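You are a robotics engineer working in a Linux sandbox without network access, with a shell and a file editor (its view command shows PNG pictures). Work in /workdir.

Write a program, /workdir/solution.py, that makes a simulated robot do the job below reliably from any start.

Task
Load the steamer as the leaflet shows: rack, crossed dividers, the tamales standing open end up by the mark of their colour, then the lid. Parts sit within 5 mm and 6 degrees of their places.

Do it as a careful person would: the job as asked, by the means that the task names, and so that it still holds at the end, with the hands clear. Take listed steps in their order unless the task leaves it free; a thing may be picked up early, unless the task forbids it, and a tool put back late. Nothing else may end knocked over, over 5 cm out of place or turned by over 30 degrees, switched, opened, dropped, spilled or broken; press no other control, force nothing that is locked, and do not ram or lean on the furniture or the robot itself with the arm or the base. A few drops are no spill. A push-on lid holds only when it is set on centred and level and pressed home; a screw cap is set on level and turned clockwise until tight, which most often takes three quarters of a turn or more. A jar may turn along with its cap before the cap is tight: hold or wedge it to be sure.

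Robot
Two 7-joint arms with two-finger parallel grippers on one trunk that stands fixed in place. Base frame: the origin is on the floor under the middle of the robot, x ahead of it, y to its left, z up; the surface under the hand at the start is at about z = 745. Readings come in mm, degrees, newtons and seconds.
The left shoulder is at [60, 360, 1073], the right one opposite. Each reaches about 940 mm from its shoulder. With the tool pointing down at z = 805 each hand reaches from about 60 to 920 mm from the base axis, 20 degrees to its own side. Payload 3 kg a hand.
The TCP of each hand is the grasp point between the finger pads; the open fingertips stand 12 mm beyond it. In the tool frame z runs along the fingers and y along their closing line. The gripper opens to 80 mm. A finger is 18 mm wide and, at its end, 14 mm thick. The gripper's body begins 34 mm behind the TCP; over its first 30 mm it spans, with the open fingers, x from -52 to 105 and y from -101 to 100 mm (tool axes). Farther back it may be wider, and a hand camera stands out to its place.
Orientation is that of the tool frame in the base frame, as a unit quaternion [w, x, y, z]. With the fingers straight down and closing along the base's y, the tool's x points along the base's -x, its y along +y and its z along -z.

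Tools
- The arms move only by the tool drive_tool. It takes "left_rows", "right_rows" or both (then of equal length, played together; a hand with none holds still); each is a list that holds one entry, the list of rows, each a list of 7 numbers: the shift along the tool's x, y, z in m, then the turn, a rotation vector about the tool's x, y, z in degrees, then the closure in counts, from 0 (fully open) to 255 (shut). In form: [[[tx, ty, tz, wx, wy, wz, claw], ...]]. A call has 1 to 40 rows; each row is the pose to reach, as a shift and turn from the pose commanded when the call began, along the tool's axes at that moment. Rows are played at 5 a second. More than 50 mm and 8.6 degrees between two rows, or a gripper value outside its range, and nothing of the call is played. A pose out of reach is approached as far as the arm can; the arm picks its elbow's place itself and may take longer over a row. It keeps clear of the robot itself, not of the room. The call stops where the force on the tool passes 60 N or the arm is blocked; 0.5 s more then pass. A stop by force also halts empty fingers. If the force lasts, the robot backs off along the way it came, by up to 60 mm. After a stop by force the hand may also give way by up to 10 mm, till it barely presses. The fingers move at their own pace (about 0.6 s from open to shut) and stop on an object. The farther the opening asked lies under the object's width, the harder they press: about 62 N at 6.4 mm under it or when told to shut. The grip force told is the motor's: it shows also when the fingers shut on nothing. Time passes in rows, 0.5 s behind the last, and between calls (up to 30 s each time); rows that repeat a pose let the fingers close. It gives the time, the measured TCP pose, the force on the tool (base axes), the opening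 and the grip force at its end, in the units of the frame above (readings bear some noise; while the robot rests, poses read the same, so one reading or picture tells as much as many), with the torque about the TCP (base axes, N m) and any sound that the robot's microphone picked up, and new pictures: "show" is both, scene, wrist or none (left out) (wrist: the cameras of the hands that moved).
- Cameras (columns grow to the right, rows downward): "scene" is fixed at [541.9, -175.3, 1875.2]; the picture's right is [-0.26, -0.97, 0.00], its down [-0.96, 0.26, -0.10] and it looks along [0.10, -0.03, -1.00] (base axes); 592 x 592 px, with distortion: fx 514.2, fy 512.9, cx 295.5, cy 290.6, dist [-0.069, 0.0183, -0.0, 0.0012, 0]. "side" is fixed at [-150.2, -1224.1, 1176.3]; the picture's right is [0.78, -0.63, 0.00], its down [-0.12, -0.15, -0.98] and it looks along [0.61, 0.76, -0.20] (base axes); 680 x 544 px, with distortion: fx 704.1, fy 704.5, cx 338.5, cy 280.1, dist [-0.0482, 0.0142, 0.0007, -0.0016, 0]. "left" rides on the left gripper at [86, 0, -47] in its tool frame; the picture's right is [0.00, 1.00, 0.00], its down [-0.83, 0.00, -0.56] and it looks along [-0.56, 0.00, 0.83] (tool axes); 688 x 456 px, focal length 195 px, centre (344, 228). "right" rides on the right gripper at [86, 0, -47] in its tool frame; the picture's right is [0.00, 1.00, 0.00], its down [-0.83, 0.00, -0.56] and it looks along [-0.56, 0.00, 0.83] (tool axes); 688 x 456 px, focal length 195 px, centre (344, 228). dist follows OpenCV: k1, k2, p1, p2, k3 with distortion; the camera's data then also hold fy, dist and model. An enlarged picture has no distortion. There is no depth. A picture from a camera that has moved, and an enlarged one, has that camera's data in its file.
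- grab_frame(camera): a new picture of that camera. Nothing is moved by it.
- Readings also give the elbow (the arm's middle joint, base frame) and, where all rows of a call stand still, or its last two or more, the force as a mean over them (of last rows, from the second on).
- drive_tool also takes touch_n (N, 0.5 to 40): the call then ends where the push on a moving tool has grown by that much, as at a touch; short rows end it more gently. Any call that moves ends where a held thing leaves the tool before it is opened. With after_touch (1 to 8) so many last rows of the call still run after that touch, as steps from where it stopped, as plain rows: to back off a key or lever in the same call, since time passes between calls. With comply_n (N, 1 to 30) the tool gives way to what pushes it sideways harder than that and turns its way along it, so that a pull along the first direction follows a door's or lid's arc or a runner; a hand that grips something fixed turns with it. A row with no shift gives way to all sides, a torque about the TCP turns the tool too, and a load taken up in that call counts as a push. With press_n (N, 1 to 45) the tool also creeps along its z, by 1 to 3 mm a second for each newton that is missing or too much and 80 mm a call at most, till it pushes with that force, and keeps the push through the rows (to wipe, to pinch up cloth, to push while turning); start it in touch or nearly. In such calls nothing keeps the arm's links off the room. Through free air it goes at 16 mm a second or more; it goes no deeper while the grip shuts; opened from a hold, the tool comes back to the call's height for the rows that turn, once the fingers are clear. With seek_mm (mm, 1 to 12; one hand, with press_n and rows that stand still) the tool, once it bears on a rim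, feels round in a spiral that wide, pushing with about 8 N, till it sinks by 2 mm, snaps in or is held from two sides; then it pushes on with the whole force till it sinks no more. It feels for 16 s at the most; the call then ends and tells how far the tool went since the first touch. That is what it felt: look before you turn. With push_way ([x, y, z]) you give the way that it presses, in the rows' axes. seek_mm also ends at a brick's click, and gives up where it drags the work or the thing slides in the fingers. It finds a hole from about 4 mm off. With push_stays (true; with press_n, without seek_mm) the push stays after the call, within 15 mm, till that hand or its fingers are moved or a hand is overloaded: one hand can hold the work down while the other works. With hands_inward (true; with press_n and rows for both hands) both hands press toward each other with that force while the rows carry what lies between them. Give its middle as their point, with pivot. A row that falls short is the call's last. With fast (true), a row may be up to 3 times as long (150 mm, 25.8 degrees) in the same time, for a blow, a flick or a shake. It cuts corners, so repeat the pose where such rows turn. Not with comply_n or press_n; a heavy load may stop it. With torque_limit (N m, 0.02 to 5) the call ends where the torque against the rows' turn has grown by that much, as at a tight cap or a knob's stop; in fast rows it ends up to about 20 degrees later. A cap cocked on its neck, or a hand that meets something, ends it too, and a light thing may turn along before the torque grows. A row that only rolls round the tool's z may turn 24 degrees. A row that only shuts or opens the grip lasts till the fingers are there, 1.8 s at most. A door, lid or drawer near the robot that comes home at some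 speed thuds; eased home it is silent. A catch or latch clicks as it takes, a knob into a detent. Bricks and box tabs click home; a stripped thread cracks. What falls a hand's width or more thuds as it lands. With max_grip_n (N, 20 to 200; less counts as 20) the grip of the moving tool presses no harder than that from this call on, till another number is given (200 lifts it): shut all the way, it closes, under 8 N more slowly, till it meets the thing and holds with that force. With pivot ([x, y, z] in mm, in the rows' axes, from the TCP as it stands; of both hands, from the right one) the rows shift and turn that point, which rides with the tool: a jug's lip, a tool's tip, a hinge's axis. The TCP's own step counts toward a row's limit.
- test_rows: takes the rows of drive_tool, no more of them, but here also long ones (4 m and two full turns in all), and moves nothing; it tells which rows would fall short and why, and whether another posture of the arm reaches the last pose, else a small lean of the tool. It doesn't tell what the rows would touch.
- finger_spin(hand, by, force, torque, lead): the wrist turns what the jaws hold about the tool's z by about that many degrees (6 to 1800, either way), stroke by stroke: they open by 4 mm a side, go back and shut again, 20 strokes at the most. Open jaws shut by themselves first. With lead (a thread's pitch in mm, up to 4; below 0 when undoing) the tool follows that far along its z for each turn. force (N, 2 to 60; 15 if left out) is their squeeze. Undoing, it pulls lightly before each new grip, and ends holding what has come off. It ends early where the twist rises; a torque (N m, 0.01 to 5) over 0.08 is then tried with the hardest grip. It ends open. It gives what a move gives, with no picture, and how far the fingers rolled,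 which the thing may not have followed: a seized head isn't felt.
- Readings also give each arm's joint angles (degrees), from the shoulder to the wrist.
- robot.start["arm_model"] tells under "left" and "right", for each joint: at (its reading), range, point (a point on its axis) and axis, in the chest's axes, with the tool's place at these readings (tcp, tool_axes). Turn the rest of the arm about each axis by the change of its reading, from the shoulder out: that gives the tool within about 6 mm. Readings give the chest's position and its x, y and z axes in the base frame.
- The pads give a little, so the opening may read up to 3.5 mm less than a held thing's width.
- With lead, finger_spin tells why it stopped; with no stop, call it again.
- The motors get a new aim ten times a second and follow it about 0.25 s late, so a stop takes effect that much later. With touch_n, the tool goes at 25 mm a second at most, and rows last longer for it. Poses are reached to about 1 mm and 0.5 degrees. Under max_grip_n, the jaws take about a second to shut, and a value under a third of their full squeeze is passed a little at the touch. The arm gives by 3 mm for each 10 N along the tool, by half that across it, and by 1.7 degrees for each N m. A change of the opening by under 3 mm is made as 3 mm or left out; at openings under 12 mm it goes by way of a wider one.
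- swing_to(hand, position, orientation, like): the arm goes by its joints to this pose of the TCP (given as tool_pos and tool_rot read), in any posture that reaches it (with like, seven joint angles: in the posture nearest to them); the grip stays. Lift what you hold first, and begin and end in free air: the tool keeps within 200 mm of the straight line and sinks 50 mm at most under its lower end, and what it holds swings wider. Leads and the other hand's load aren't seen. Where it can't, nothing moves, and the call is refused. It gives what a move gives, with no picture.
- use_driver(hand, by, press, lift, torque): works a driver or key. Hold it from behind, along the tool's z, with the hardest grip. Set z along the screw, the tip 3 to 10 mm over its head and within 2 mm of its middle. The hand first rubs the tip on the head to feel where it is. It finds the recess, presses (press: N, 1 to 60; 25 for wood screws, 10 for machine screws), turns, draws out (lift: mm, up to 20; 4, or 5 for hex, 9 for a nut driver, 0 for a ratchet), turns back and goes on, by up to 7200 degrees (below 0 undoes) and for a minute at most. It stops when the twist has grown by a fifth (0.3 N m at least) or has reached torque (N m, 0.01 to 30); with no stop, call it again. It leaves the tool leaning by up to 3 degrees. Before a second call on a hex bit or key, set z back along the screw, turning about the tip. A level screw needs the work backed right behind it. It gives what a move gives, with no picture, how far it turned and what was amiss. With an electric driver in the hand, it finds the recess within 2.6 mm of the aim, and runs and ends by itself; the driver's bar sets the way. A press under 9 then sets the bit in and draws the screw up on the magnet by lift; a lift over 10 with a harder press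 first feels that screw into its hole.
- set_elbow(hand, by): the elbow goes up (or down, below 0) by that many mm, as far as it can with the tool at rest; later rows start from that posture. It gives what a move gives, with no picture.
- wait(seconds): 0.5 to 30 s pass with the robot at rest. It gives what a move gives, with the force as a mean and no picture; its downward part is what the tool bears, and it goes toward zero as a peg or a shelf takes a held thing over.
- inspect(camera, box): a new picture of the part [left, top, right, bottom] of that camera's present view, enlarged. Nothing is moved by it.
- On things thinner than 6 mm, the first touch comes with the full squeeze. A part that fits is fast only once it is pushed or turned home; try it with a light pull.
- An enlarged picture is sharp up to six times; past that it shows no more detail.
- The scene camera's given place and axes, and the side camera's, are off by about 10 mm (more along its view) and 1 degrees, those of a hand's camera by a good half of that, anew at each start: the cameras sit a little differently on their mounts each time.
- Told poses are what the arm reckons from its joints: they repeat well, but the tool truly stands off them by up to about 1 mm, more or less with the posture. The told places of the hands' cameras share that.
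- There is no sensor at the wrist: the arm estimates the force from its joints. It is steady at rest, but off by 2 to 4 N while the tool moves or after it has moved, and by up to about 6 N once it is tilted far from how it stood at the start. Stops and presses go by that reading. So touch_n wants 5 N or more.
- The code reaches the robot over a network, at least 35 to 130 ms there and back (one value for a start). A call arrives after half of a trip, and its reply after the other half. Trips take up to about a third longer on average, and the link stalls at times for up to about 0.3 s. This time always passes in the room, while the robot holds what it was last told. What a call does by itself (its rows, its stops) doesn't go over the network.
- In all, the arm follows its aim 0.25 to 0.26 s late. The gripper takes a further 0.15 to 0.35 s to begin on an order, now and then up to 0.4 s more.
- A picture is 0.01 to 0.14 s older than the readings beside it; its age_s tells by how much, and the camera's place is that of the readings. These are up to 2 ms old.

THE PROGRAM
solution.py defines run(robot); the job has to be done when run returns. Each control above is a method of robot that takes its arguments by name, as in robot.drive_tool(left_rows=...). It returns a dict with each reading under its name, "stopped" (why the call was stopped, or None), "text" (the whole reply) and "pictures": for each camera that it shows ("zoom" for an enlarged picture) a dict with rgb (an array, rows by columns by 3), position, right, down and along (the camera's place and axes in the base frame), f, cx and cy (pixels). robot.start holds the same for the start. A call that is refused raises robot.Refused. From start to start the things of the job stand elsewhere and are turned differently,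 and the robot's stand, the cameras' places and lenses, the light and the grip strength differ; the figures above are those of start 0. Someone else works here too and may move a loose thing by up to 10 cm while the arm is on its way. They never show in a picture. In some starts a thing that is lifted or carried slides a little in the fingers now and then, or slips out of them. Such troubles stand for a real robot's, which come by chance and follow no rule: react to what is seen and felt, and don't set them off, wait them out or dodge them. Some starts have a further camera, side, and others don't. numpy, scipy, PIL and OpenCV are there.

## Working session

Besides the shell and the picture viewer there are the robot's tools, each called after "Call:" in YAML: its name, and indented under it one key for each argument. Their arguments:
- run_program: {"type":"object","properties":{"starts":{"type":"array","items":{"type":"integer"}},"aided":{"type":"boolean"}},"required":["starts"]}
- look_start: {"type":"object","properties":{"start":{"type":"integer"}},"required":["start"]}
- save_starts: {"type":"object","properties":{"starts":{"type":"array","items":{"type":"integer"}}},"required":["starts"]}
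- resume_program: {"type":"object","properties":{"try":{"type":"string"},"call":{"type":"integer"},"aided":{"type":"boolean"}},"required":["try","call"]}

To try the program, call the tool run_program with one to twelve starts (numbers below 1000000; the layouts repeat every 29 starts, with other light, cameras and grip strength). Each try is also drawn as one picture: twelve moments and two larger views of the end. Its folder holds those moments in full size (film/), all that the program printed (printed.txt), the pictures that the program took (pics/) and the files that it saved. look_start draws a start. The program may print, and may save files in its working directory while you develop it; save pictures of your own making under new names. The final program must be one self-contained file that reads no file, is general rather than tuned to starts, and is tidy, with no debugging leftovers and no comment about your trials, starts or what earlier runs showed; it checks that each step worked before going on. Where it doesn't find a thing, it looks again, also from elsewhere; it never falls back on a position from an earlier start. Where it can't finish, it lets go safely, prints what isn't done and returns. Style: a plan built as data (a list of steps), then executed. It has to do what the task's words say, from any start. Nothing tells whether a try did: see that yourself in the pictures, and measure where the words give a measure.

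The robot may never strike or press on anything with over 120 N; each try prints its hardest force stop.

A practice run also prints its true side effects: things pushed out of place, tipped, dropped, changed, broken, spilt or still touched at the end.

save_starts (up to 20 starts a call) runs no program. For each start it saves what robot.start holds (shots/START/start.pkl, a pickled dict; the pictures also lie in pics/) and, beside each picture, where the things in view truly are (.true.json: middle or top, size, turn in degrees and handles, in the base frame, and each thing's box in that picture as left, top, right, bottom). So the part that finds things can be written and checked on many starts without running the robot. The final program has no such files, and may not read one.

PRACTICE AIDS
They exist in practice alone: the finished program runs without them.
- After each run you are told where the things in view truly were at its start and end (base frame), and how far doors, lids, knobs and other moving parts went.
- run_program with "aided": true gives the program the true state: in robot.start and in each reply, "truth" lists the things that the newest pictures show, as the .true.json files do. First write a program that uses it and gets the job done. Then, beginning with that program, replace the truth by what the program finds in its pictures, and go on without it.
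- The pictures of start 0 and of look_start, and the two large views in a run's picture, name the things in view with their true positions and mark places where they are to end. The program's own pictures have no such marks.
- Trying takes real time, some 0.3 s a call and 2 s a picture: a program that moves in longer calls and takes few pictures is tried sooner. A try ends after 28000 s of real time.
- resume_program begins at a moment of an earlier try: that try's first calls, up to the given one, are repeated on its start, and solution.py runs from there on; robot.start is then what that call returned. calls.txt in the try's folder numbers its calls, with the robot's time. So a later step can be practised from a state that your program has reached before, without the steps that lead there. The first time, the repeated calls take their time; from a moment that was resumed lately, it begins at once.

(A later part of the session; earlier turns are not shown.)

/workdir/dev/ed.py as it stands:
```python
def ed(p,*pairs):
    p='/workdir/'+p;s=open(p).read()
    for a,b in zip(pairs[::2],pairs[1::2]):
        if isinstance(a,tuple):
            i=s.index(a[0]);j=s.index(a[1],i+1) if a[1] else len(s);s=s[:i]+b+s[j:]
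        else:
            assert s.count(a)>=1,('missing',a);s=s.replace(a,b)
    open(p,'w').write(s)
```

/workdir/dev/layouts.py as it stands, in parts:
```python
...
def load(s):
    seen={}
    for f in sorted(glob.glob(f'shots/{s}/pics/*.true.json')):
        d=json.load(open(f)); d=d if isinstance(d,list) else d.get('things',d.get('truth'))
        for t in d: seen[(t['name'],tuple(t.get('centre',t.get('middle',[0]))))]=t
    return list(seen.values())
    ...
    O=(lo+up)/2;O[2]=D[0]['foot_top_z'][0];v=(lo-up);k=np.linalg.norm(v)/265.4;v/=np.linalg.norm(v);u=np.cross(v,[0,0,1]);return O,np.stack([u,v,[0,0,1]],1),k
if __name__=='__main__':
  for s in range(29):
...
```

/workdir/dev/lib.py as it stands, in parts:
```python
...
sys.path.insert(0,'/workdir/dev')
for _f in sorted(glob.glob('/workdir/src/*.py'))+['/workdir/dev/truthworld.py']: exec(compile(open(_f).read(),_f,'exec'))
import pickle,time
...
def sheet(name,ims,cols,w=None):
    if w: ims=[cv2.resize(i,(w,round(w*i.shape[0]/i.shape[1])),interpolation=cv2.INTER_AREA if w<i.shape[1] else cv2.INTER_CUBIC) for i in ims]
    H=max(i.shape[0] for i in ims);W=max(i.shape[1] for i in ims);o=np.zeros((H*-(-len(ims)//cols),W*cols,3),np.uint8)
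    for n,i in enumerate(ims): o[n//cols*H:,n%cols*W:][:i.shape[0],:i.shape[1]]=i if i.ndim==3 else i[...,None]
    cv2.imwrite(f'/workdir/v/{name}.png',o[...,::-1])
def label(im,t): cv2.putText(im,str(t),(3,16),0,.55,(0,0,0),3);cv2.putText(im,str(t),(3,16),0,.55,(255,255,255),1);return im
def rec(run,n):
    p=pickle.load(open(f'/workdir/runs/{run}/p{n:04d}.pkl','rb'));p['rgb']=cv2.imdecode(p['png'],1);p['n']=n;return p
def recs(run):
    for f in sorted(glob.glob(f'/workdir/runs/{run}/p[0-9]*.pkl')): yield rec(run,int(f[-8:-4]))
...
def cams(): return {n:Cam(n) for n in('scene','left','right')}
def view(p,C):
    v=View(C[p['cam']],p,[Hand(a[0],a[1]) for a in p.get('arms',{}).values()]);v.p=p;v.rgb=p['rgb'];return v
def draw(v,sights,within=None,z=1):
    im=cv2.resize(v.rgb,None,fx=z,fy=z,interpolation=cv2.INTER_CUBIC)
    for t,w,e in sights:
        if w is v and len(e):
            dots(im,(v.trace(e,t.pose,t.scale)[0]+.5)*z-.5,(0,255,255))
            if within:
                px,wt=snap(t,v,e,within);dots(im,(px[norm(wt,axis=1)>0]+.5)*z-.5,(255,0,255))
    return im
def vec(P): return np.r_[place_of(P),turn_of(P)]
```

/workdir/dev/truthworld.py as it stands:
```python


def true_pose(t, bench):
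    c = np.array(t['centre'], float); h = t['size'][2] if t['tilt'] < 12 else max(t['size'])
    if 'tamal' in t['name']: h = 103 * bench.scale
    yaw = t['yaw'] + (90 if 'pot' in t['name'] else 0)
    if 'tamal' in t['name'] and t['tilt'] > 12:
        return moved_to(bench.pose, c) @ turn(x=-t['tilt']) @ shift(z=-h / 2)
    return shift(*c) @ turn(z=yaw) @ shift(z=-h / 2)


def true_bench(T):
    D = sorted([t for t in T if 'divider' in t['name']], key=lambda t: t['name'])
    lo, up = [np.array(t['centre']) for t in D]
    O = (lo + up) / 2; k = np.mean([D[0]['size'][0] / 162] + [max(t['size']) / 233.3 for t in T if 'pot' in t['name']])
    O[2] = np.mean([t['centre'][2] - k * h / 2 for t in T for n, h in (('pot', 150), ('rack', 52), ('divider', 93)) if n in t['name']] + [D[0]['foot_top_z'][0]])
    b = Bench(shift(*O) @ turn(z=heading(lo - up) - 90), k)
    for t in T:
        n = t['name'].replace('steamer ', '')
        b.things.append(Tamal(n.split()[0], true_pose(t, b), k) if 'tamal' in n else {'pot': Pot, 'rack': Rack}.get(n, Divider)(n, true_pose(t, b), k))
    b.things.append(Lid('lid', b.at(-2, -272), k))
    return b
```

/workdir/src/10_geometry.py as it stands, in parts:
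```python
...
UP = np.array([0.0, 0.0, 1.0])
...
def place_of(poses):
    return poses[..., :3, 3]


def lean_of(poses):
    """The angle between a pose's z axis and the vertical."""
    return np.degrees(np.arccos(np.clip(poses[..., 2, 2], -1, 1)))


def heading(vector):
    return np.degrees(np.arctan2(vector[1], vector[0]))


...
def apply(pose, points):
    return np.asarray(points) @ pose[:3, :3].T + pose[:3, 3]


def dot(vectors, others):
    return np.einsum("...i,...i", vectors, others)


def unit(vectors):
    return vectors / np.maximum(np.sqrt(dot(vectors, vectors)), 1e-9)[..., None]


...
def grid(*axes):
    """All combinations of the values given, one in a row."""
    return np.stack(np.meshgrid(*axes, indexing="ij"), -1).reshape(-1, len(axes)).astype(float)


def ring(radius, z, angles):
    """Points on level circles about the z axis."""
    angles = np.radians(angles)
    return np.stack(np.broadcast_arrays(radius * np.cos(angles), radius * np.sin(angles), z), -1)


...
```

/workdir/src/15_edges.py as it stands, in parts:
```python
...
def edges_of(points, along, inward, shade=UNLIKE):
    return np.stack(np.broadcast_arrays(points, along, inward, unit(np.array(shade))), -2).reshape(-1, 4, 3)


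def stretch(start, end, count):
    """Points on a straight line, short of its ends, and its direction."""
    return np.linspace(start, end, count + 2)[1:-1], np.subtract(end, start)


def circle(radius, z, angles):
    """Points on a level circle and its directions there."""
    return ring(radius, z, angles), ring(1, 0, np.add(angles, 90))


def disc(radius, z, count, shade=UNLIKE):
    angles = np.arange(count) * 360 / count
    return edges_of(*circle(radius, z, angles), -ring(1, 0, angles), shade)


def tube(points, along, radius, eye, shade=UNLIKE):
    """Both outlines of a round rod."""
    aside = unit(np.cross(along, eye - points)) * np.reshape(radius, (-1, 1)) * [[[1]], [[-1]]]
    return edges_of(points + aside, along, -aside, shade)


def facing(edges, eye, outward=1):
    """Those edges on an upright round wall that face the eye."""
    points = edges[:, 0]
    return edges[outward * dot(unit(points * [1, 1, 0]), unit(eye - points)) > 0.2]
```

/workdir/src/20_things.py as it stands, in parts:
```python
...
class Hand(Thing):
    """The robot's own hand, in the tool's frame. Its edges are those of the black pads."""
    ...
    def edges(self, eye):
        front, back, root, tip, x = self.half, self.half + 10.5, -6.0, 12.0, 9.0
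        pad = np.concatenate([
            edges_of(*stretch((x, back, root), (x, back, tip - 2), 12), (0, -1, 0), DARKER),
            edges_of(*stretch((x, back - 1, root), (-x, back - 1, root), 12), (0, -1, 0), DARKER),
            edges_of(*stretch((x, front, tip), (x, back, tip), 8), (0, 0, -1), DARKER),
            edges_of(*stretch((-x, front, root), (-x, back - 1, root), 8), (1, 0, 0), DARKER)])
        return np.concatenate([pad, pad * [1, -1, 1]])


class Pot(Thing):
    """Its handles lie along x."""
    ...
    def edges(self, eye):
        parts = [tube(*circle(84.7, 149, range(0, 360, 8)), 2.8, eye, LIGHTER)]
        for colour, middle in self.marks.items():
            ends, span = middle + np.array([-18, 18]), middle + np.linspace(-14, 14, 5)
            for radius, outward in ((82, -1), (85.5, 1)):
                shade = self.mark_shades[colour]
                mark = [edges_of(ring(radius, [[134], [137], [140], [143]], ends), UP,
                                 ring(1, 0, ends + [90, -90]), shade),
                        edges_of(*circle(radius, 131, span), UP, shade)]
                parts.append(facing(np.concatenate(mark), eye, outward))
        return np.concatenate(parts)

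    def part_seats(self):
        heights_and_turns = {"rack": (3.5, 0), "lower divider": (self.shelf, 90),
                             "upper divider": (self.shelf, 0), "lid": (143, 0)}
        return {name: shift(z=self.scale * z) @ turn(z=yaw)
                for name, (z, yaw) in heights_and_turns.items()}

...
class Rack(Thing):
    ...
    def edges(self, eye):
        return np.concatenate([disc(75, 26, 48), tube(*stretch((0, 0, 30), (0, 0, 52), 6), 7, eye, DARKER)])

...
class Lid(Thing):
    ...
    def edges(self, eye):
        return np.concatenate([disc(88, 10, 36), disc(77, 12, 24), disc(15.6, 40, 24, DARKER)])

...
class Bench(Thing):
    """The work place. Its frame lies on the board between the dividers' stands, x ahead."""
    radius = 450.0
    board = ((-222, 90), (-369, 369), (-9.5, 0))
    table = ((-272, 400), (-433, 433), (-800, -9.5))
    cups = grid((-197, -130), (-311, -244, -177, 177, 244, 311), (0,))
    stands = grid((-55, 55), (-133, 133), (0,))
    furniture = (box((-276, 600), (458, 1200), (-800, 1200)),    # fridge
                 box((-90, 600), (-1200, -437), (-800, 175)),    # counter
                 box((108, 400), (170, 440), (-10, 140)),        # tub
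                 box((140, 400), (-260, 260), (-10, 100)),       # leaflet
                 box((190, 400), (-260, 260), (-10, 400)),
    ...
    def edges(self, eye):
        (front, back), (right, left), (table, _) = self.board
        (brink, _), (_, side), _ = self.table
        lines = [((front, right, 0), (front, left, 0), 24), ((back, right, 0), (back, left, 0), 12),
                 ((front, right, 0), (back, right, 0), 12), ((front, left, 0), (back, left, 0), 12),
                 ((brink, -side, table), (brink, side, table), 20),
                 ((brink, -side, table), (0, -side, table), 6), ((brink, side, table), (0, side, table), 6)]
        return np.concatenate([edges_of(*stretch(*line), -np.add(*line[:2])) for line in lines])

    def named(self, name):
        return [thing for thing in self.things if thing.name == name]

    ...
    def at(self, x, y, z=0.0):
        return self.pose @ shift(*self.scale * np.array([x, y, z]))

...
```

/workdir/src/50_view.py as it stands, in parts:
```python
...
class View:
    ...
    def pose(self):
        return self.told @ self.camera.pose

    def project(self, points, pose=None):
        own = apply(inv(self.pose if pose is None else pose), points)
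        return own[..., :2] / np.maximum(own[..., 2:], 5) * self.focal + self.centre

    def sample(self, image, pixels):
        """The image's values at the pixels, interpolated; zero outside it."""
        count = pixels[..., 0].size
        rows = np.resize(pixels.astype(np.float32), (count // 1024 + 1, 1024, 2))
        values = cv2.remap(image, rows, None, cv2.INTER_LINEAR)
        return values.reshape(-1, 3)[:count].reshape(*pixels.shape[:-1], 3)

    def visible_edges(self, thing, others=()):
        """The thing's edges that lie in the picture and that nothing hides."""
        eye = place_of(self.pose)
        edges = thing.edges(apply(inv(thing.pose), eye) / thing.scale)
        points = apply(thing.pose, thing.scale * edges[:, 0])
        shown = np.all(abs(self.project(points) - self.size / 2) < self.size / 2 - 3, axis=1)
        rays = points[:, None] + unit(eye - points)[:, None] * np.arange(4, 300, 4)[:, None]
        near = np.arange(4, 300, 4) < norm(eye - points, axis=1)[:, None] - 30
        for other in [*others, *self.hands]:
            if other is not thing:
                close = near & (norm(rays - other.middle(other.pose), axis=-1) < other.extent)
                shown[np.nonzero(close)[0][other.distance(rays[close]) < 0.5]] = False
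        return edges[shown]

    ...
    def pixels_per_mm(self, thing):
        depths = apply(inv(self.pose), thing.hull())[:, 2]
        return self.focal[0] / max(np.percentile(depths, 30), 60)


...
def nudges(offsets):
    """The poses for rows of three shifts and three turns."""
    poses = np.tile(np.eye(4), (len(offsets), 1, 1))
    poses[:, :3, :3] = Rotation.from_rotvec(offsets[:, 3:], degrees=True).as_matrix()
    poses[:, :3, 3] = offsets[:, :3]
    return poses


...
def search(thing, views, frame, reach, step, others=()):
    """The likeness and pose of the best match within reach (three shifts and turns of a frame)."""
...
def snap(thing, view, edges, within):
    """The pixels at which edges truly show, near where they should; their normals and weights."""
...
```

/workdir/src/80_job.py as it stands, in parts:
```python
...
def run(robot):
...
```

View /workdir/v/a5.png

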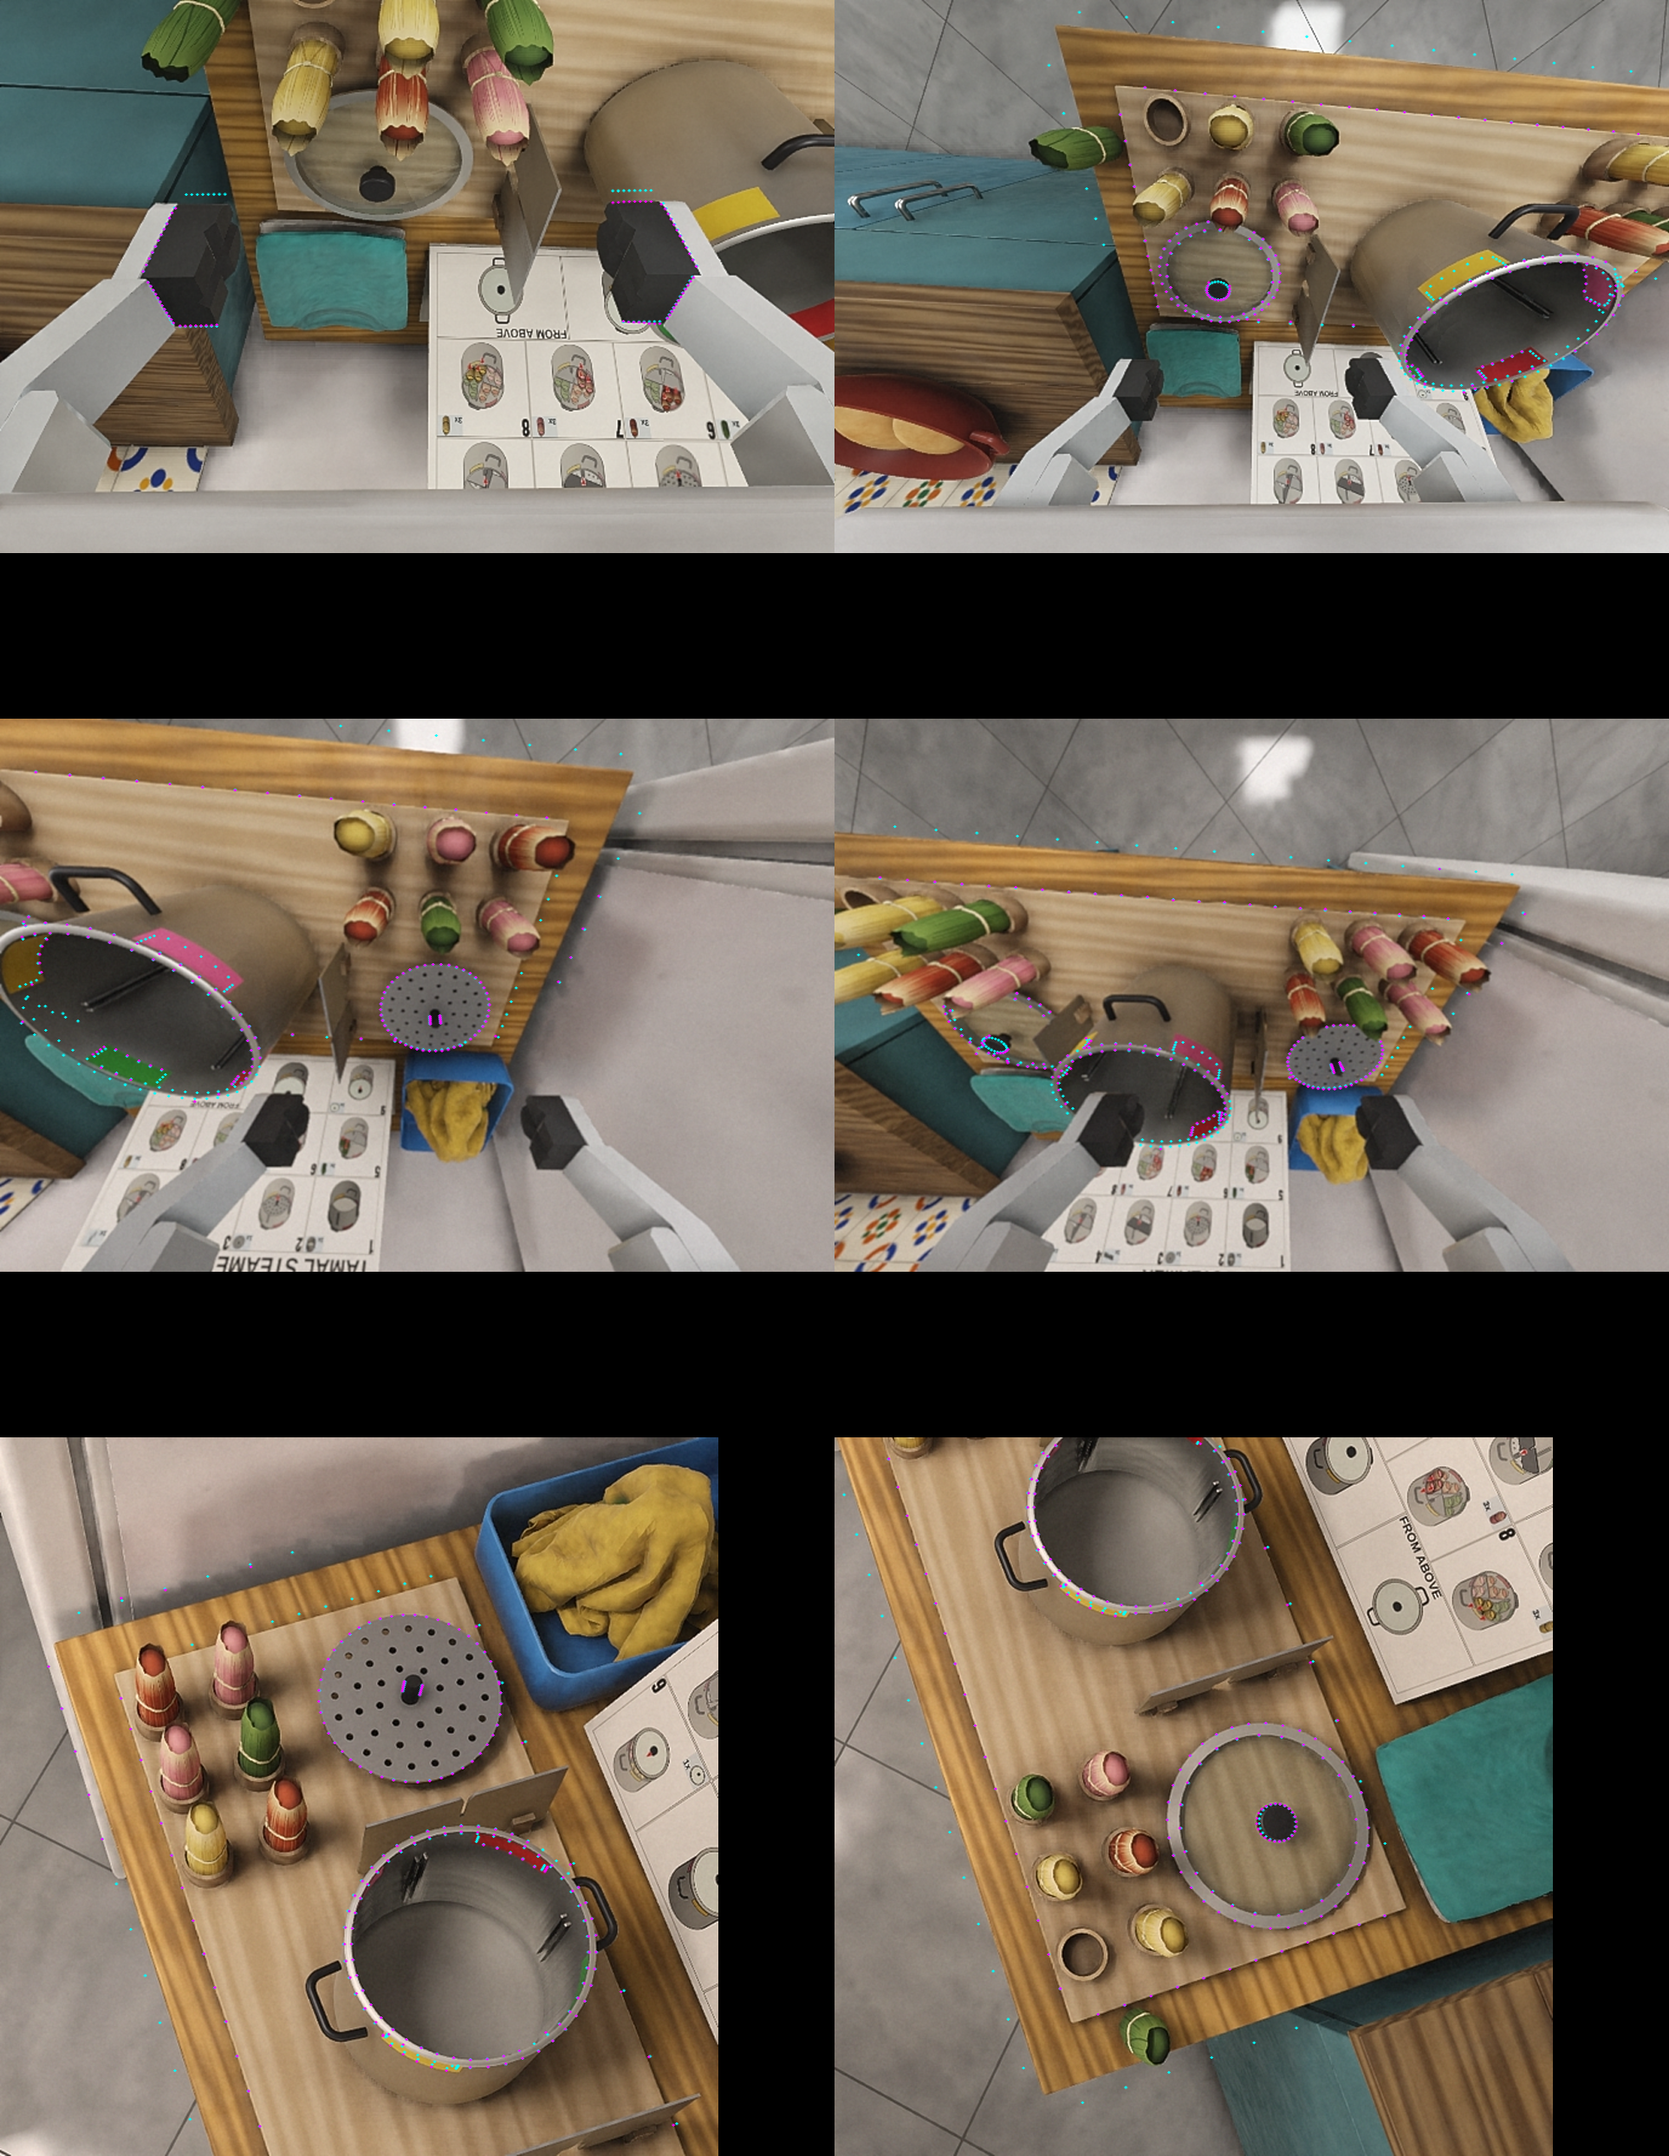

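```bash
cd /workdir; python3 - <<'E'
import sys;sys.path.insert(0,'dev')
from lib import *
import layouts
for s in (14,7,0,4):
    T=layouts.load(s);b=true_bench(T);print(s,round(b.scale,3),b.pose[2,3],[(t['name'][:11],t['size'],t['foot_top_z'],t['yaw']) for t in T if 'tamal' not in t['name']]+[(t['size'],t['foot_top_z']) for t in T if 'tamal' in t['name']][:2])
print(T[0]); print([t for t in rec('015_start14',1)['truth'] if 'pot' in t['name']])
E
```

```text
14 1.05 764.0690648928683 [('steamer pot', [180.0, 245.0, 157.0], [764.0, 921.0], -92.0), ('steamer rac', [157.0, 157.0, 55.0], [764.0, 819.0], -94.0), ('lower divid', [170.0, 2.0, 98.0], [764.0, 862.0], -4.0), ('upper divid', [170.0, 2.0, 98.0], [764.0, 862.0], -4.0), ([34.0, 34.0, 108.0], [754.0, 862.0]), ([34.0, 34.0, 108.0], [764.0, 872.0])]
7 1.062 748.380094510856 [('steamer pot', [182.0, 248.0, 160.0], [748.0, 907.0], -90.0), ('steamer rac', [160.0, 160.0, 56.0], [748.0, 804.0], -90.0), ('lower divid', [172.0, 2.0, 100.0], [748.0, 848.0], 0.0), ('upper divid', [172.0, 2.0, 100.0], [748.0, 848.0], 0.0), ([35.0, 35.0, 110.0], [748.0, 858.0]), ([35.0, 35.0, 110.0], [748.0, 858.0])]
0 0.999 754.6249464209171 [('steamer pot', [171.0, 233.0, 150.0], [755.0, 904.0], -93.0), ('steamer rac', [150.0, 150.0, 52.0], [755.0, 807.0], 1.0), ('lower divid', [162.0, 2.0, 93.0], [755.0, 848.0], -3.0), ('upper divid', [162.0, 2.0, 93.0], [755.0, 848.0], -3.0), ([33.0, 33.0, 103.0], [745.0, 848.0]), ([33.0, 33.0, 103.0], [745.0, 848.0])]
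4 0.994 762.8278542437279 [('steamer pot', [170.0, 232.0, 149.0], [763.0, 912.0], -98.0), ('steamer rac', [149.0, 149.0, 52.0], [763.0, 815.0], -96.0), ('lower divid', [161.0, 2.0, 93.0], [763.0, 856.0], -6.0), ('upper divid', [161.0, 2.0, 93.0], [763.0, 856.0], -6.0), ([33.0, 33.0, 102.0], [754.0, 856.0]), ([33.0, 33.0, 102.0], [763.0, 865.0])]
{'name': 'steamer pot', 'centre': [747.0, -141.0, 837.0], 'size': [170.0, 232.0, 149.0], 'yaw': -98.0, 'tilt': 0, 'foot_top_z': [763.0, 912.0], 'box': [321, 226, 456, 357]}
[{'name': 'steamer pot', 'centre': [809.0, -189.0, 843.0], 'size': [180.0, 245.0, 157.0], 'yaw': -92.0, 'tilt': 0, 'foot_top_z': [764.0, 921.0]}]
```

```bash
cd /workdir; cat > dev/dims.py <<'E'
from lib import *
import layouts,itertools
D0=dict(front=-222,back=90,right=-369,left=361,rim_r=84,rim_z=148,rim_t=2.5,m_half=18,m_z=129,m_zo=127,m_in=82,rack_r=75,rack_z=26,knob_r=7,lid_r=88,lid_z=10,lid_ri=77,lid_zi=12,lk_r=15.6,lk_z=40,
 p_back=10.5,p_back2=9.5,p_root=-6,p_tip=9.5)
import json,os
if os.path.exists('/workdir/dev/dims.json'): D0.update(json.load(open('/workdir/dev/dims.json')))
D=dict(D0)
def e_bench(self,eye):
    front,back,right,left=[D[k] for k in('front','back','right','left')]
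    lines=[((front,right,0),(front,left,0),48),((back,right,0),(back,left,0),24),((front,right,0),(back,right,0),16),((front,left,0),(back,left,0),16)]
    return np.concatenate([edges_of(*stretch(*l),-np.add(*l[:2])) for l in lines])
def e_pot(self,eye):
    parts=[tube(*circle(D['rim_r'],D['rim_z'],range(0,360,8)),D['rim_t'],eye,LIGHTER)];parts[0][norm(parts[0][:,0,:2],axis=1)>D['rim_r'],3]=0
    for colour,middle in self.marks.items():
        ends,span=middle+np.array([-1,1])*D['m_half'],middle+np.linspace(-14,14,5)
        for radius,outward,z in((D['m_in'],-1,D['m_z']),(85.5,1,D['m_zo'])):
            shade=self.mark_shades[colour];n=ring(1,0,middle)
            if outward*dot(n,unit(eye-n*84-135*UP))>.25:
                parts+=[edges_of(ring(radius,[[132],[135],[138],[141]],ends),UP,ring(1,0,ends+[90,-90]),shade),edges_of(*circle(radius,z,span),UP,shade)]
    return np.concatenate(parts)
def e_rack(self,eye): return np.concatenate([disc(D['rack_r'],D['rack_z'],48),tube(*stretch((0,0,30),(0,0,52),6),D['knob_r'],eye,DARKER)])
def e_lid(self,eye):
    a=heading(-eye)+np.linspace(-90,90,13)
    return np.concatenate([disc(D['lid_r'],D['lid_z'],36),disc(D['lid_ri'],D['lid_zi'],24),edges_of(*circle(D['lk_r'],D['lk_z'],a),-ring(1,0,a),DARKER)])
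def e_hand(self,eye):
    front,back,b2,root,tip,x=self.half,self.half+D['p_back'],self.half+D['p_back2'],D['p_root'],D['p_tip'],9.
    pad=np.concatenate([edges_of(*stretch((x,back,root),(x,back,tip-1),12),(0,-1,0),DARKER),edges_of(*stretch((x,b2,root),(-x,b2,root),12),(0,-1,0),DARKER),
        edges_of(*stretch((x,front+1,tip),(x,back-1,tip),8),(0,0,-1),DARKER),edges_of(*stretch((-x,front+1,root),(-x,b2,root),8),(1,0,0),DARKER)])
    return np.concatenate([pad,pad*[1,-1,1]])
Bench.edges,Pot.edges,Rack.edges,Lid.edges,Hand.edges=e_bench,e_pot,e_rack,e_lid,e_hand
def dfit(pairs,free,keys,passes,others,sig=3):
    starts=[o.pose for o,_,_ in free];sp=np.r_[np.ravel([s for _,_,s in free]),[sig]*len(keys)];x=np.zeros(np.count_nonzero(sp));d0=[D[k] for k in keys]
    eyes=[apply(inv(t.pose),place_of(v.pose))/t.scale for t,v in pairs];masks=[]
    for (t,v),e in zip(pairs,eyes):
        vis=v.visible_edges(t,others);masks.append(np.array([any(np.all(abs(vis[:,0]-q)<1e-9,axis=1)) for q in t.edges(e)[:,0]]))
    cache={}
    def ed():
        k=tuple(D.values())
        if k not in cache: cache.clear();cache[k]=[t.edges(e)[m] for (t,v),e,m in zip(pairs,eyes,masks)]
        return cache[k]
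    def f(x,found):
        o=sp.copy();o[sp>0]*=x
        for (ow,fr,_),s,n in zip(free,starts,nudges(o[:6*len(free)].reshape(-1,6))): ow.pose=fr@n@inv(fr)@s
        for k,a,b in zip(keys,d0,o[6*len(free):]): D[k]=a+b
        r=np.concatenate([dot(v.project(apply(t.pose,t.scale*e[:,0]))-px,w) for (t,v),e,(px,w) in zip(pairs,ed(),found)])
        return np.r_[np.sign(r)*np.sqrt(np.log1p(r**2))/2,x]
    for w in passes:
        found=[snap(t,v,e,w) for (t,v),e in zip(pairs,ed())];x=least_squares(f,x,args=[found],max_nfev=7,ftol=1e-3).x;f(x,found)
    return [(t,v,e) for (t,v),e in zip(pairs,ed())]
def one(run,keys=None):
    D.update(D0);s=int(run.split('start')[1]);b=true_bench(layouts.load(s));C=cams()
    V=[view(p,C) for p in itertools.islice(recs(run),3,15) if 'dist' not in p];pairs=[]
    for v in V:
        if v.p['cam']!='scene' and v.focal[0]>200:
            h=Hand(v.p['arms'][v.p['cam']][0],80);sc,P=search(h,[v],h.pose,(18,18,18,0,0,0),1.5)
            v.camera.pose=inv(v.told)@h.pose@inv(P)@v.told;pairs.append((h,v))
    T=[b,b.pot,b.named('rack')[0],b.named('lid')[0]];Z=[v for v in V if v.p['cam']=='scene']
    sc,P=search(T[2],Z,b.pose,(60,60,0,0,0,0),3);v=Z[0];v.camera.pose=inv(v.told)@T[2].pose@inv(P)@v.told
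    pairs+=[(t,v) for t in T for v in V]
    free=[(c,np.eye(4),(10,10,20,1,1,1)) for c in C.values()]+[(b,b.pose,(.3,.3,.1,0,0,.15)),(T[3],T[3].pose,(10,10,0,0,0,0)),(T[1],T[1].pose,(.3,.3,0,0,0,.4)),(T[2],T[2].pose,(.3,.3,0,0,0,0))]
    for t in T[1:]: t.pose[2,3]=b.pose[2,3]
    dfit(pairs,free,[],(7,5),b.things)
    S=dfit(pairs,free,list(D) if keys is None else keys,(4,3,2,1.2),b.things)
    return dict(D),V,S,b,C
def job(r):
    d,V,S,b,C=one(r)
    if r=='015_start14': sheet('a6',[draw(V[i],S,1.5,1.4) for i in (1,2,5,6)],2)
    return d,apply(inv(b.pose),place_of(b.named('lid')[0].pose))/b.scale,b.scale
if __name__=='__main__':
    from multiprocessing import Pool
    R=Pool(2).map(job,['015_start%d'%i for i in(0,3,4,5,7,14,18,24)])
    print([round(r[2],3) for r in R],np.array([r[1][:2] for r in R]).T)
    for k in D: a=np.array([r[0][k] for r in R]);print(k,a.round(1),round(np.median(a),2))
    json.dump({k:float(np.median([r[0][k] for r in R])) for k in D},open('/workdir/dev/dims.json','w'))
E
export OMP_NUM_THREADS=1; time python3 dev/dims.py
```

```text
[np.float64(0.999), np.float64(1.025), np.float64(0.994), np.float64(1.012), np.float64(1.062), np.float64(1.05), np.float64(1.062), np.float64(0.996)] [[  -0.     -3.32   -2.89   -0.24   -2.03   -1.43   -0.68   -1.64]
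 [-269.41 -263.49 -271.53 -269.58 -271.33 -271.04 -272.19 -270.37]]
front [-220.6 -221.3 -221.  -220.1 -221.5 -221.5 -221.4 -220.4] -221.16
back [87.7 90.1 87.6 88.9 90.8 88.1 88.1 88.6] 88.38
right [-366.8 -369.1 -367.3 -366.7 -367.2 -367.7 -368.3 -367. ] -367.22
left [362.  363.4 362.2 362.5 366.  363.7 363.6 363.3] 363.39
rim_r [84.5 84.1 84.6 84.4 83.7 84.7 84.9 84.5] 84.5
rim_z [149.4 150.2 150.  149.7 149.4 150.4 150.5 150.3] 150.08
rim_t [2.3 2.4 2.3 2.3 2.6 2.4 2.3 2.4] 2.35
m_half [20.1 20.1 20.  20.1 20.1 20.  19.8 20.1] 20.06
m_z [130.4 131.2 130.  130.9 130.8 131.6 131.2 131.4] 131.01
m_zo [124.6 125.6 124.8 125.3 125.2 125.5 125.  125.6] 125.25
m_in [81.6 82.  81.9 81.8 81.8 81.9 81.9 81.6] 81.82
rack_r [74.8 75.  74.8 74.9 75.9 75.3 75.3 75.1] 75.06
rack_z [26.8 27.5 27.  27.8 27.  27.7 27.2 27.7] 27.4
knob_r [7.3 7.4 7.3 7.3 7.3 7.  7.2 7.3] 7.28
lid_r [84.8 88.9 86.2 85.  86.9 85.8 86.5 85.8] 86.0
lid_z [ 9.5 11.1 10.5 10.1 11.3  9.8  8.3  9.8] 9.98
lid_ri [79.6 77.6 78.9 79.4 78.4 79.4 78.6 79.5] 79.17
lid_zi [11.8 11.6 11.6 12.4 11.2 12.6 11.5 12.3] 11.7
lk_r [14.5 14.9 15.9 16.8 15.9 17.3 15.7 17.2] 15.92
lk_z [40.3 42.9 40.1 39.1 42.5 39.5 43.1 39.3] 40.2
p_back [9.5 9.5 9.5 9.9 9.3 9.8 9.3 9. ] 9.48
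p_back2 [10.  10.2  9.3 10.1 10.2  9.8  9.8  9.8] 9.9
p_root [-6.1 -6.9 -6.4 -6.6 -6.9 -6.8 -6.3 -6.4] -6.54
p_tip [9.2 7.4 8.3 8.4 6.9 8.3 8.3 7. ] 8.26
real	0m26.403s
user	0m50.427s
sys	0m0.861s
```

View /workdir/v/a6.png

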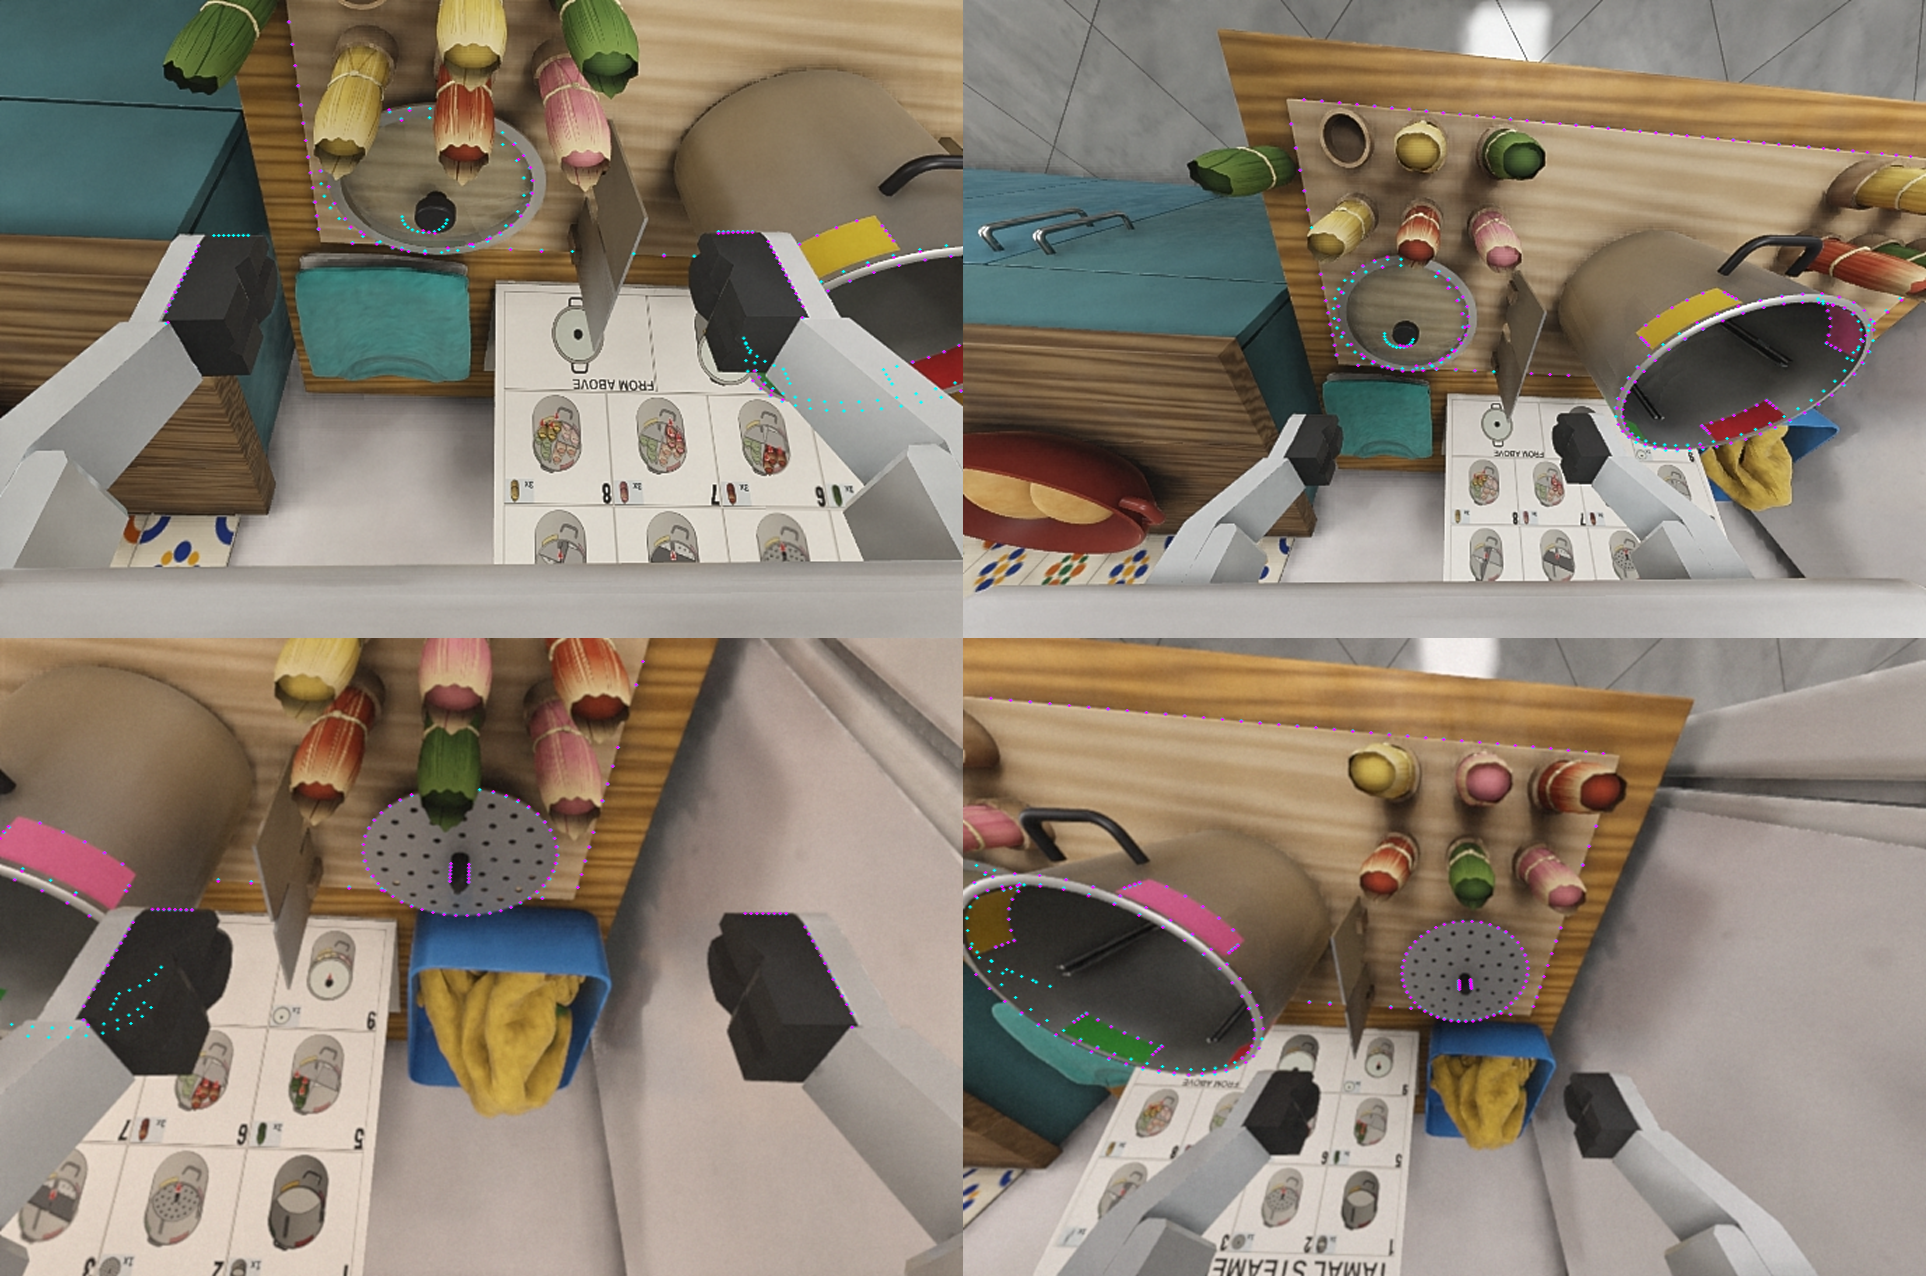

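```bash
cd /workdir; python3 - <<'E'
import sys;sys.path.insert(0,'dev')
from ed import ed
ed('src/50_view.py',('        rays = points[:, None]','        for other in'),'''        lengths = np.minimum(np.arange(4, 640, 4), norm(eye - points, axis=1)[:, None] - 30)
        rays = points[:, None] + unit(eye - points)[:, None] * lengths[..., None]
''','close = near & (norm(rays - other.middle(other.pose), axis=-1) < other.extent)','close = norm(rays - other.middle(other.pose), axis=-1) < other.extent')
ed('dev/dims.py',"h=Hand(v.p['arms'][v.p['cam']][0],80);","h=v.hands[v.p['cam']=='right'];h.half=40;",
"    dfit(pairs,free,[],(7,5),b.things)\n","    dfit([p for p in pairs if p[0] is not T[3]],free,[],(7,5,3),b.things);T[3].pose=search(T[3],V,b.pose,(20,20,0,0,0,0),2,b.things)[1]\n","sheet('a6'","sheet('a7'")
import json;d=json.load(open('dev/dims.json'));d.update(lid_r=88,lid_ri=77);json.dump(d,open('dev/dims.json','w'))
E
export OMP_NUM_THREADS=1; python3 dev/dims.py >/dev/null;python3 dev/dims.py
```

```text
[np.float64(0.999), np.float64(1.025), np.float64(0.994), np.float64(1.012), np.float64(1.062), np.float64(1.05), np.float64(1.062), np.float64(0.996)] [[  -4.15   -3.06   -4.13   -3.92   -4.1    -4.08   -3.97   -4.16]
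 [-261.3  -262.9  -261.34 -261.42 -261.15 -262.45 -262.94 -261.41]]
front [-220.5 -221.1 -220.7 -220.3 -220.8 -221.1 -221.1 -220.8] -220.79
back [87.9 90.1 87.9 88.8 88.6 88.5 88.4 88.4] 88.46
right [-365.7 -368.5 -366.4 -366.1 -366.3 -367.3 -367.9 -366.6] -366.49
left [363.3 364.  363.2 363.6 365.2 364.4 364.  364.1] 364.02
rim_r [84.5 84.2 84.5 84.5 84.8 84.8 84.9 84.5] 84.54
rim_z [149.5 150.5 150.1 149.8 150.1 150.4 150.7 150.4] 150.25
rim_t [2.3 2.3 2.3 2.3 2.4 2.3 2.3 2.4] 2.33
m_half [20.1 20.1 20.  20.1 20.1 20.1 20.2 20.1] 20.11
m_z [130.3 131.4 130.1 130.8 130.8 131.4 131.1 131.2] 130.95
m_zo [124.6 125.7 124.9 125.3 125.  125.2 125.1 125.6] 125.16
m_in [81.7 82.  81.9 81.9 81.7 81.9 82.2 81.7] 81.91
rack_r [74.9 75.2 74.8 75.  75.3 75.3 75.2 75.1] 75.15
rack_z [27.  27.5 27.2 27.7 27.8 27.5 27.5 27.5] 27.51
knob_r [7.3 7.4 7.3 7.3 7.3 7.  7.2 7.3] 7.28
lid_r [87.9 88.9 88.2 88.1 88.2 88.2 88.3 88.3] 88.21
lid_z [10.8 11.1 10.9 11.3 11.2 11.6 11.  11.6] 11.12
lid_ri [77.6 77.7 77.4 77.5 77.7 77.7 77.7 77.4] 77.63
lid_zi [11.6 11.6 11.2 12.1 11.8 12.1 11.7 12. ] 11.74
lk_r [15.2 14.8 15.1 15.2 15.2 15.4 15.4 15.1] 15.23
lk_z [42.6 43.  42.4 42.9 42.6 42.9 42.2 42.6] 42.6
p_back [9.4 9.3 9.2 9.8 9.1 9.5 9.2 8.9] 9.28
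p_back2 [8.7 8.7 8.7 9.1 8.5 8.9 8.6 8.4] 8.68
p_root [-6.5 -7.9 -7.  -7.1 -7.3 -7.3 -7.1 -7.8] -7.21
p_tip [8.5 7.1 7.8 8.1 7.3 7.8 7.7 6.8] 7.74
```

```bash
cd /workdir; python3 - <<'E'
import sys;sys.path.insert(0,'dev')
from ed import ed
ed('src/20_things.py','self.half + 10.5, -6.0, 12.0, 9.0','self.half + 9.3, -7.2, 7.75, 9.0',
'(x, back, tip - 2)','(x, back, tip - 1)','(x, back - 1, root), (-x, back - 1, root)','(x, back - 0.6, root), (-x, back - 0.6, root)',
'(x, front, tip), (x, back, tip)','(x, front, tip), (x, back - 1, tip)','front, back, root, tip, x = self.half,','front, back, root, tip, x = self.half + 1,',
('        parts = [tube(*circle(84.7','    def part_seats'),'''        rim = tube(*circle(84.55, 150.25, range(0, 360, 8)), 2.33, eye, LIGHTER)
        rim[norm(rim[:, 0, :2], axis=1) > 84.55, 3] = UNLIKE
        parts = [rim]
        for colour, middle in self.marks.items():
            ends, span = middle + np.array([-20.1, 20.1]), middle + np.linspace(-14, 14, 5)
            for radius, foot, outward in ((81.9, 131, -1), (85.5, 125.2, 1)):
                sides = ring(radius, np.linspace(foot + 2, 142, 5)[:, None], ends)
                mark = [edges_of(sides, UP, ring(1, 0, ends + [90, -90]), self.mark_shades[colour]),
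                        edges_of(*circle(radius, foot, span), UP, self.mark_shades[colour])]
                parts.append(facing(np.concatenate(mark), eye, outward))
        return np.concatenate(parts)

''','disc(75, 26, 48), tube(*stretch((0, 0, 30), (0, 0, 52), 6), 7, eye','disc(75.15, 27.5, 48), tube(*stretch(30 * UP, 52 * UP, 6), 7.3, eye',
'        return np.concatenate([disc(88, 10, 36), disc(77, 12, 24), disc(15.6, 40, 24, DARKER)])',
'        return np.concatenate([disc(88.2, 11.1, 36), disc(77.6, 11.7, 24),\n                               facing(disc(15.25, 42.6, 30, DARKER), eye * [1, 1, 0], -1)])',
'board = ((-222, 90), (-369, 369), (-9.5, 0))','board = ((-220.8, 88.5), (-366.5, 364), (-9.5, 0))',
('        (front, back), (right, left), (table','        return np.concatenate([edges_of(*stretch(*line)'),'''        (front, back), (right, left), _ = self.board
        lines = [((front, right, 0), (front, left, 0), 36), ((back, right, 0), (back, left, 0), 18),
                 ((front, right, 0), (back, right, 0), 18), ((front, left, 0), (back, left, 0), 18)]
''')
ed('dev/truthworld.py','b.at(-2, -272)','b.at(-4, -262)')
E
cat > dev/c2.py <<'E'
from dims import *
from multiprocessing import Pool
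def j(r): return {k:c.pose for k,c in one(r,[])[4].items()}
runs=['015_start%d'%i for i in(0,3,4,5,7,14,18,24)]+['014_start28','014_start5']
R=dict(zip(runs,Pool(2).map(j,runs)));pickle.dump(R,open('/workdir/dev/cal.pkl','wb'))
for r,c in R.items(): print(r,*[vec(p).round(1) for p in c.values()])
E
export OMP_NUM_THREADS=1; python3 dev/c2.py
cat >> dev/lib.py <<'E'
def calcams(run):
    C=cams()
    for k,p in pickle.load(open('/workdir/dev/cal.pkl','rb'))[run].items(): C[k].pose=p
    return C
E
cat > dev/t.py <<'E'
from lib import *
import layouts,itertools
ims=[];acc={}
for run in ['015_start%d'%i for i in(0,3,4,5,7,14,18,24)]:
    b=true_bench(layouts.load(int(run[9:])));C=calcams(run)
    for p in itertools.islice(recs(run),3,14):
        if 'dist' in p: continue
        v=view(p,C);eye=place_of(v.pose)
        for t in b.things:
            if 'tamal' in t.name and lean_of(t.pose)<3:
                o=apply(t.pose,[0,0,70*t.scale]);d=unit(eye-o);el=np.degrees(np.arcsin(d[2]));u=unit(np.cross(UP,d));w=np.cross(d,u)
                if v.pixels_per_mm(t)<.7: continue
                g=grid(np.arange(40,-70,-.5),np.arange(-30,30,.5));px=v.project(o+t.scale*(g[:,:1]*w+g[:,1:]*u)).reshape(220,120,2)
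                if px.min()<0 or (px>v.size).any(): continue
                acc.setdefault((t.colour,p['cam']=='scene',int(el//10)),[]).append(v.sample(v.rgb,px))
keys=[(False,4),(False,5),(False,6),(False,7),(False,8),(True,6),(True,7),(True,8)]
for c in Pot.marks:
    for k in keys:
        a=acc.get((c,*k),[np.zeros((220,120,3))]);ims+=[label(np.mean(a,0).astype(np.uint8),f'{k[1]} n{len(a)}'),np.uint8(a[len(a)//2])]
sheet('a8',ims,16)
E
python3 dev/t.py
```

```text
015_start0 [-7.6  6.9  1.3  0.4 -0.9 -0.7] [-0.3 -0.4 -2.3  0.6 -0.5 -0.1] [  1.3  -0.3 -11.1  -0.   -0.2  -0.1]
015_start3 [ -6.4   1.7 -14.5  -0.3  -0.5  -1. ] [-4.7 -0.5 -5.3  0.2  0.5  0.3] [-4.5  0.9 -2.5  0.2  0.2 -0.1]
015_start4 [-8.9 -1.8  1.7  0.7 -0.8  0.3] [-0.5  9.2  1.8  1.  -0.2 -0. ] [-2.1  4.6  9.9  0.2 -0.  -0.4]
015_start5 [-17.   -1.6  -7.1   0.7  -0.3  -0.4] [ 7.3  5.6  4.8  0.5 -0.2 -0.2] [ 2.4 -0.3 -0.3 -0.8 -0.3  0. ]
015_start7 [ 9.6 -9.7 16.8  0.1 -0.3  0.7] [ 6.1  0.6 -1.2  0.9 -0.2 -0.4] [-1.4  4.8 -3.8 -0.2 -0.2  0.7]
015_start14 [-6.1  5.   2.3 -0.   0.5 -0.3] [ 3.4  0.2  8.3  0.2 -0.7 -0.1] [-1.7  0.9 -6.   0.1  0.5  0.3]
015_start18 [  1.3   2.1 -13.2  -0.3  -0.3   0.1] [ 2.1  4.5  3.1  0.4 -0.7 -0.5] [ 1.9  1.7 -1.   0.  -0.7 -0.1]
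015_start24 [3.4 5.8 7.6 0.9 0.9 0.4] [ 6.6  7.1 -1.8 -0.6  0.1  0.3] [ 0.1  3.3 -3.6  0.2 -0.2 -0. ]
014_start28 [ 5.1 -3.  -7.2  0.4  0.6 -0.4] [-3.5  5.8 -7.3  0.3 -0.4 -0.9] [-0.7  1.8 -1.2 -0.1 -0.1  0.2]
014_start5 [-17.   -1.7  -7.1   0.7  -0.3  -0.4] [ 7.5  5.5  4.8  0.5 -0.2 -0.2] [ 2.5 -0.1 -0.1 -0.8 -0.3  0.1]
```

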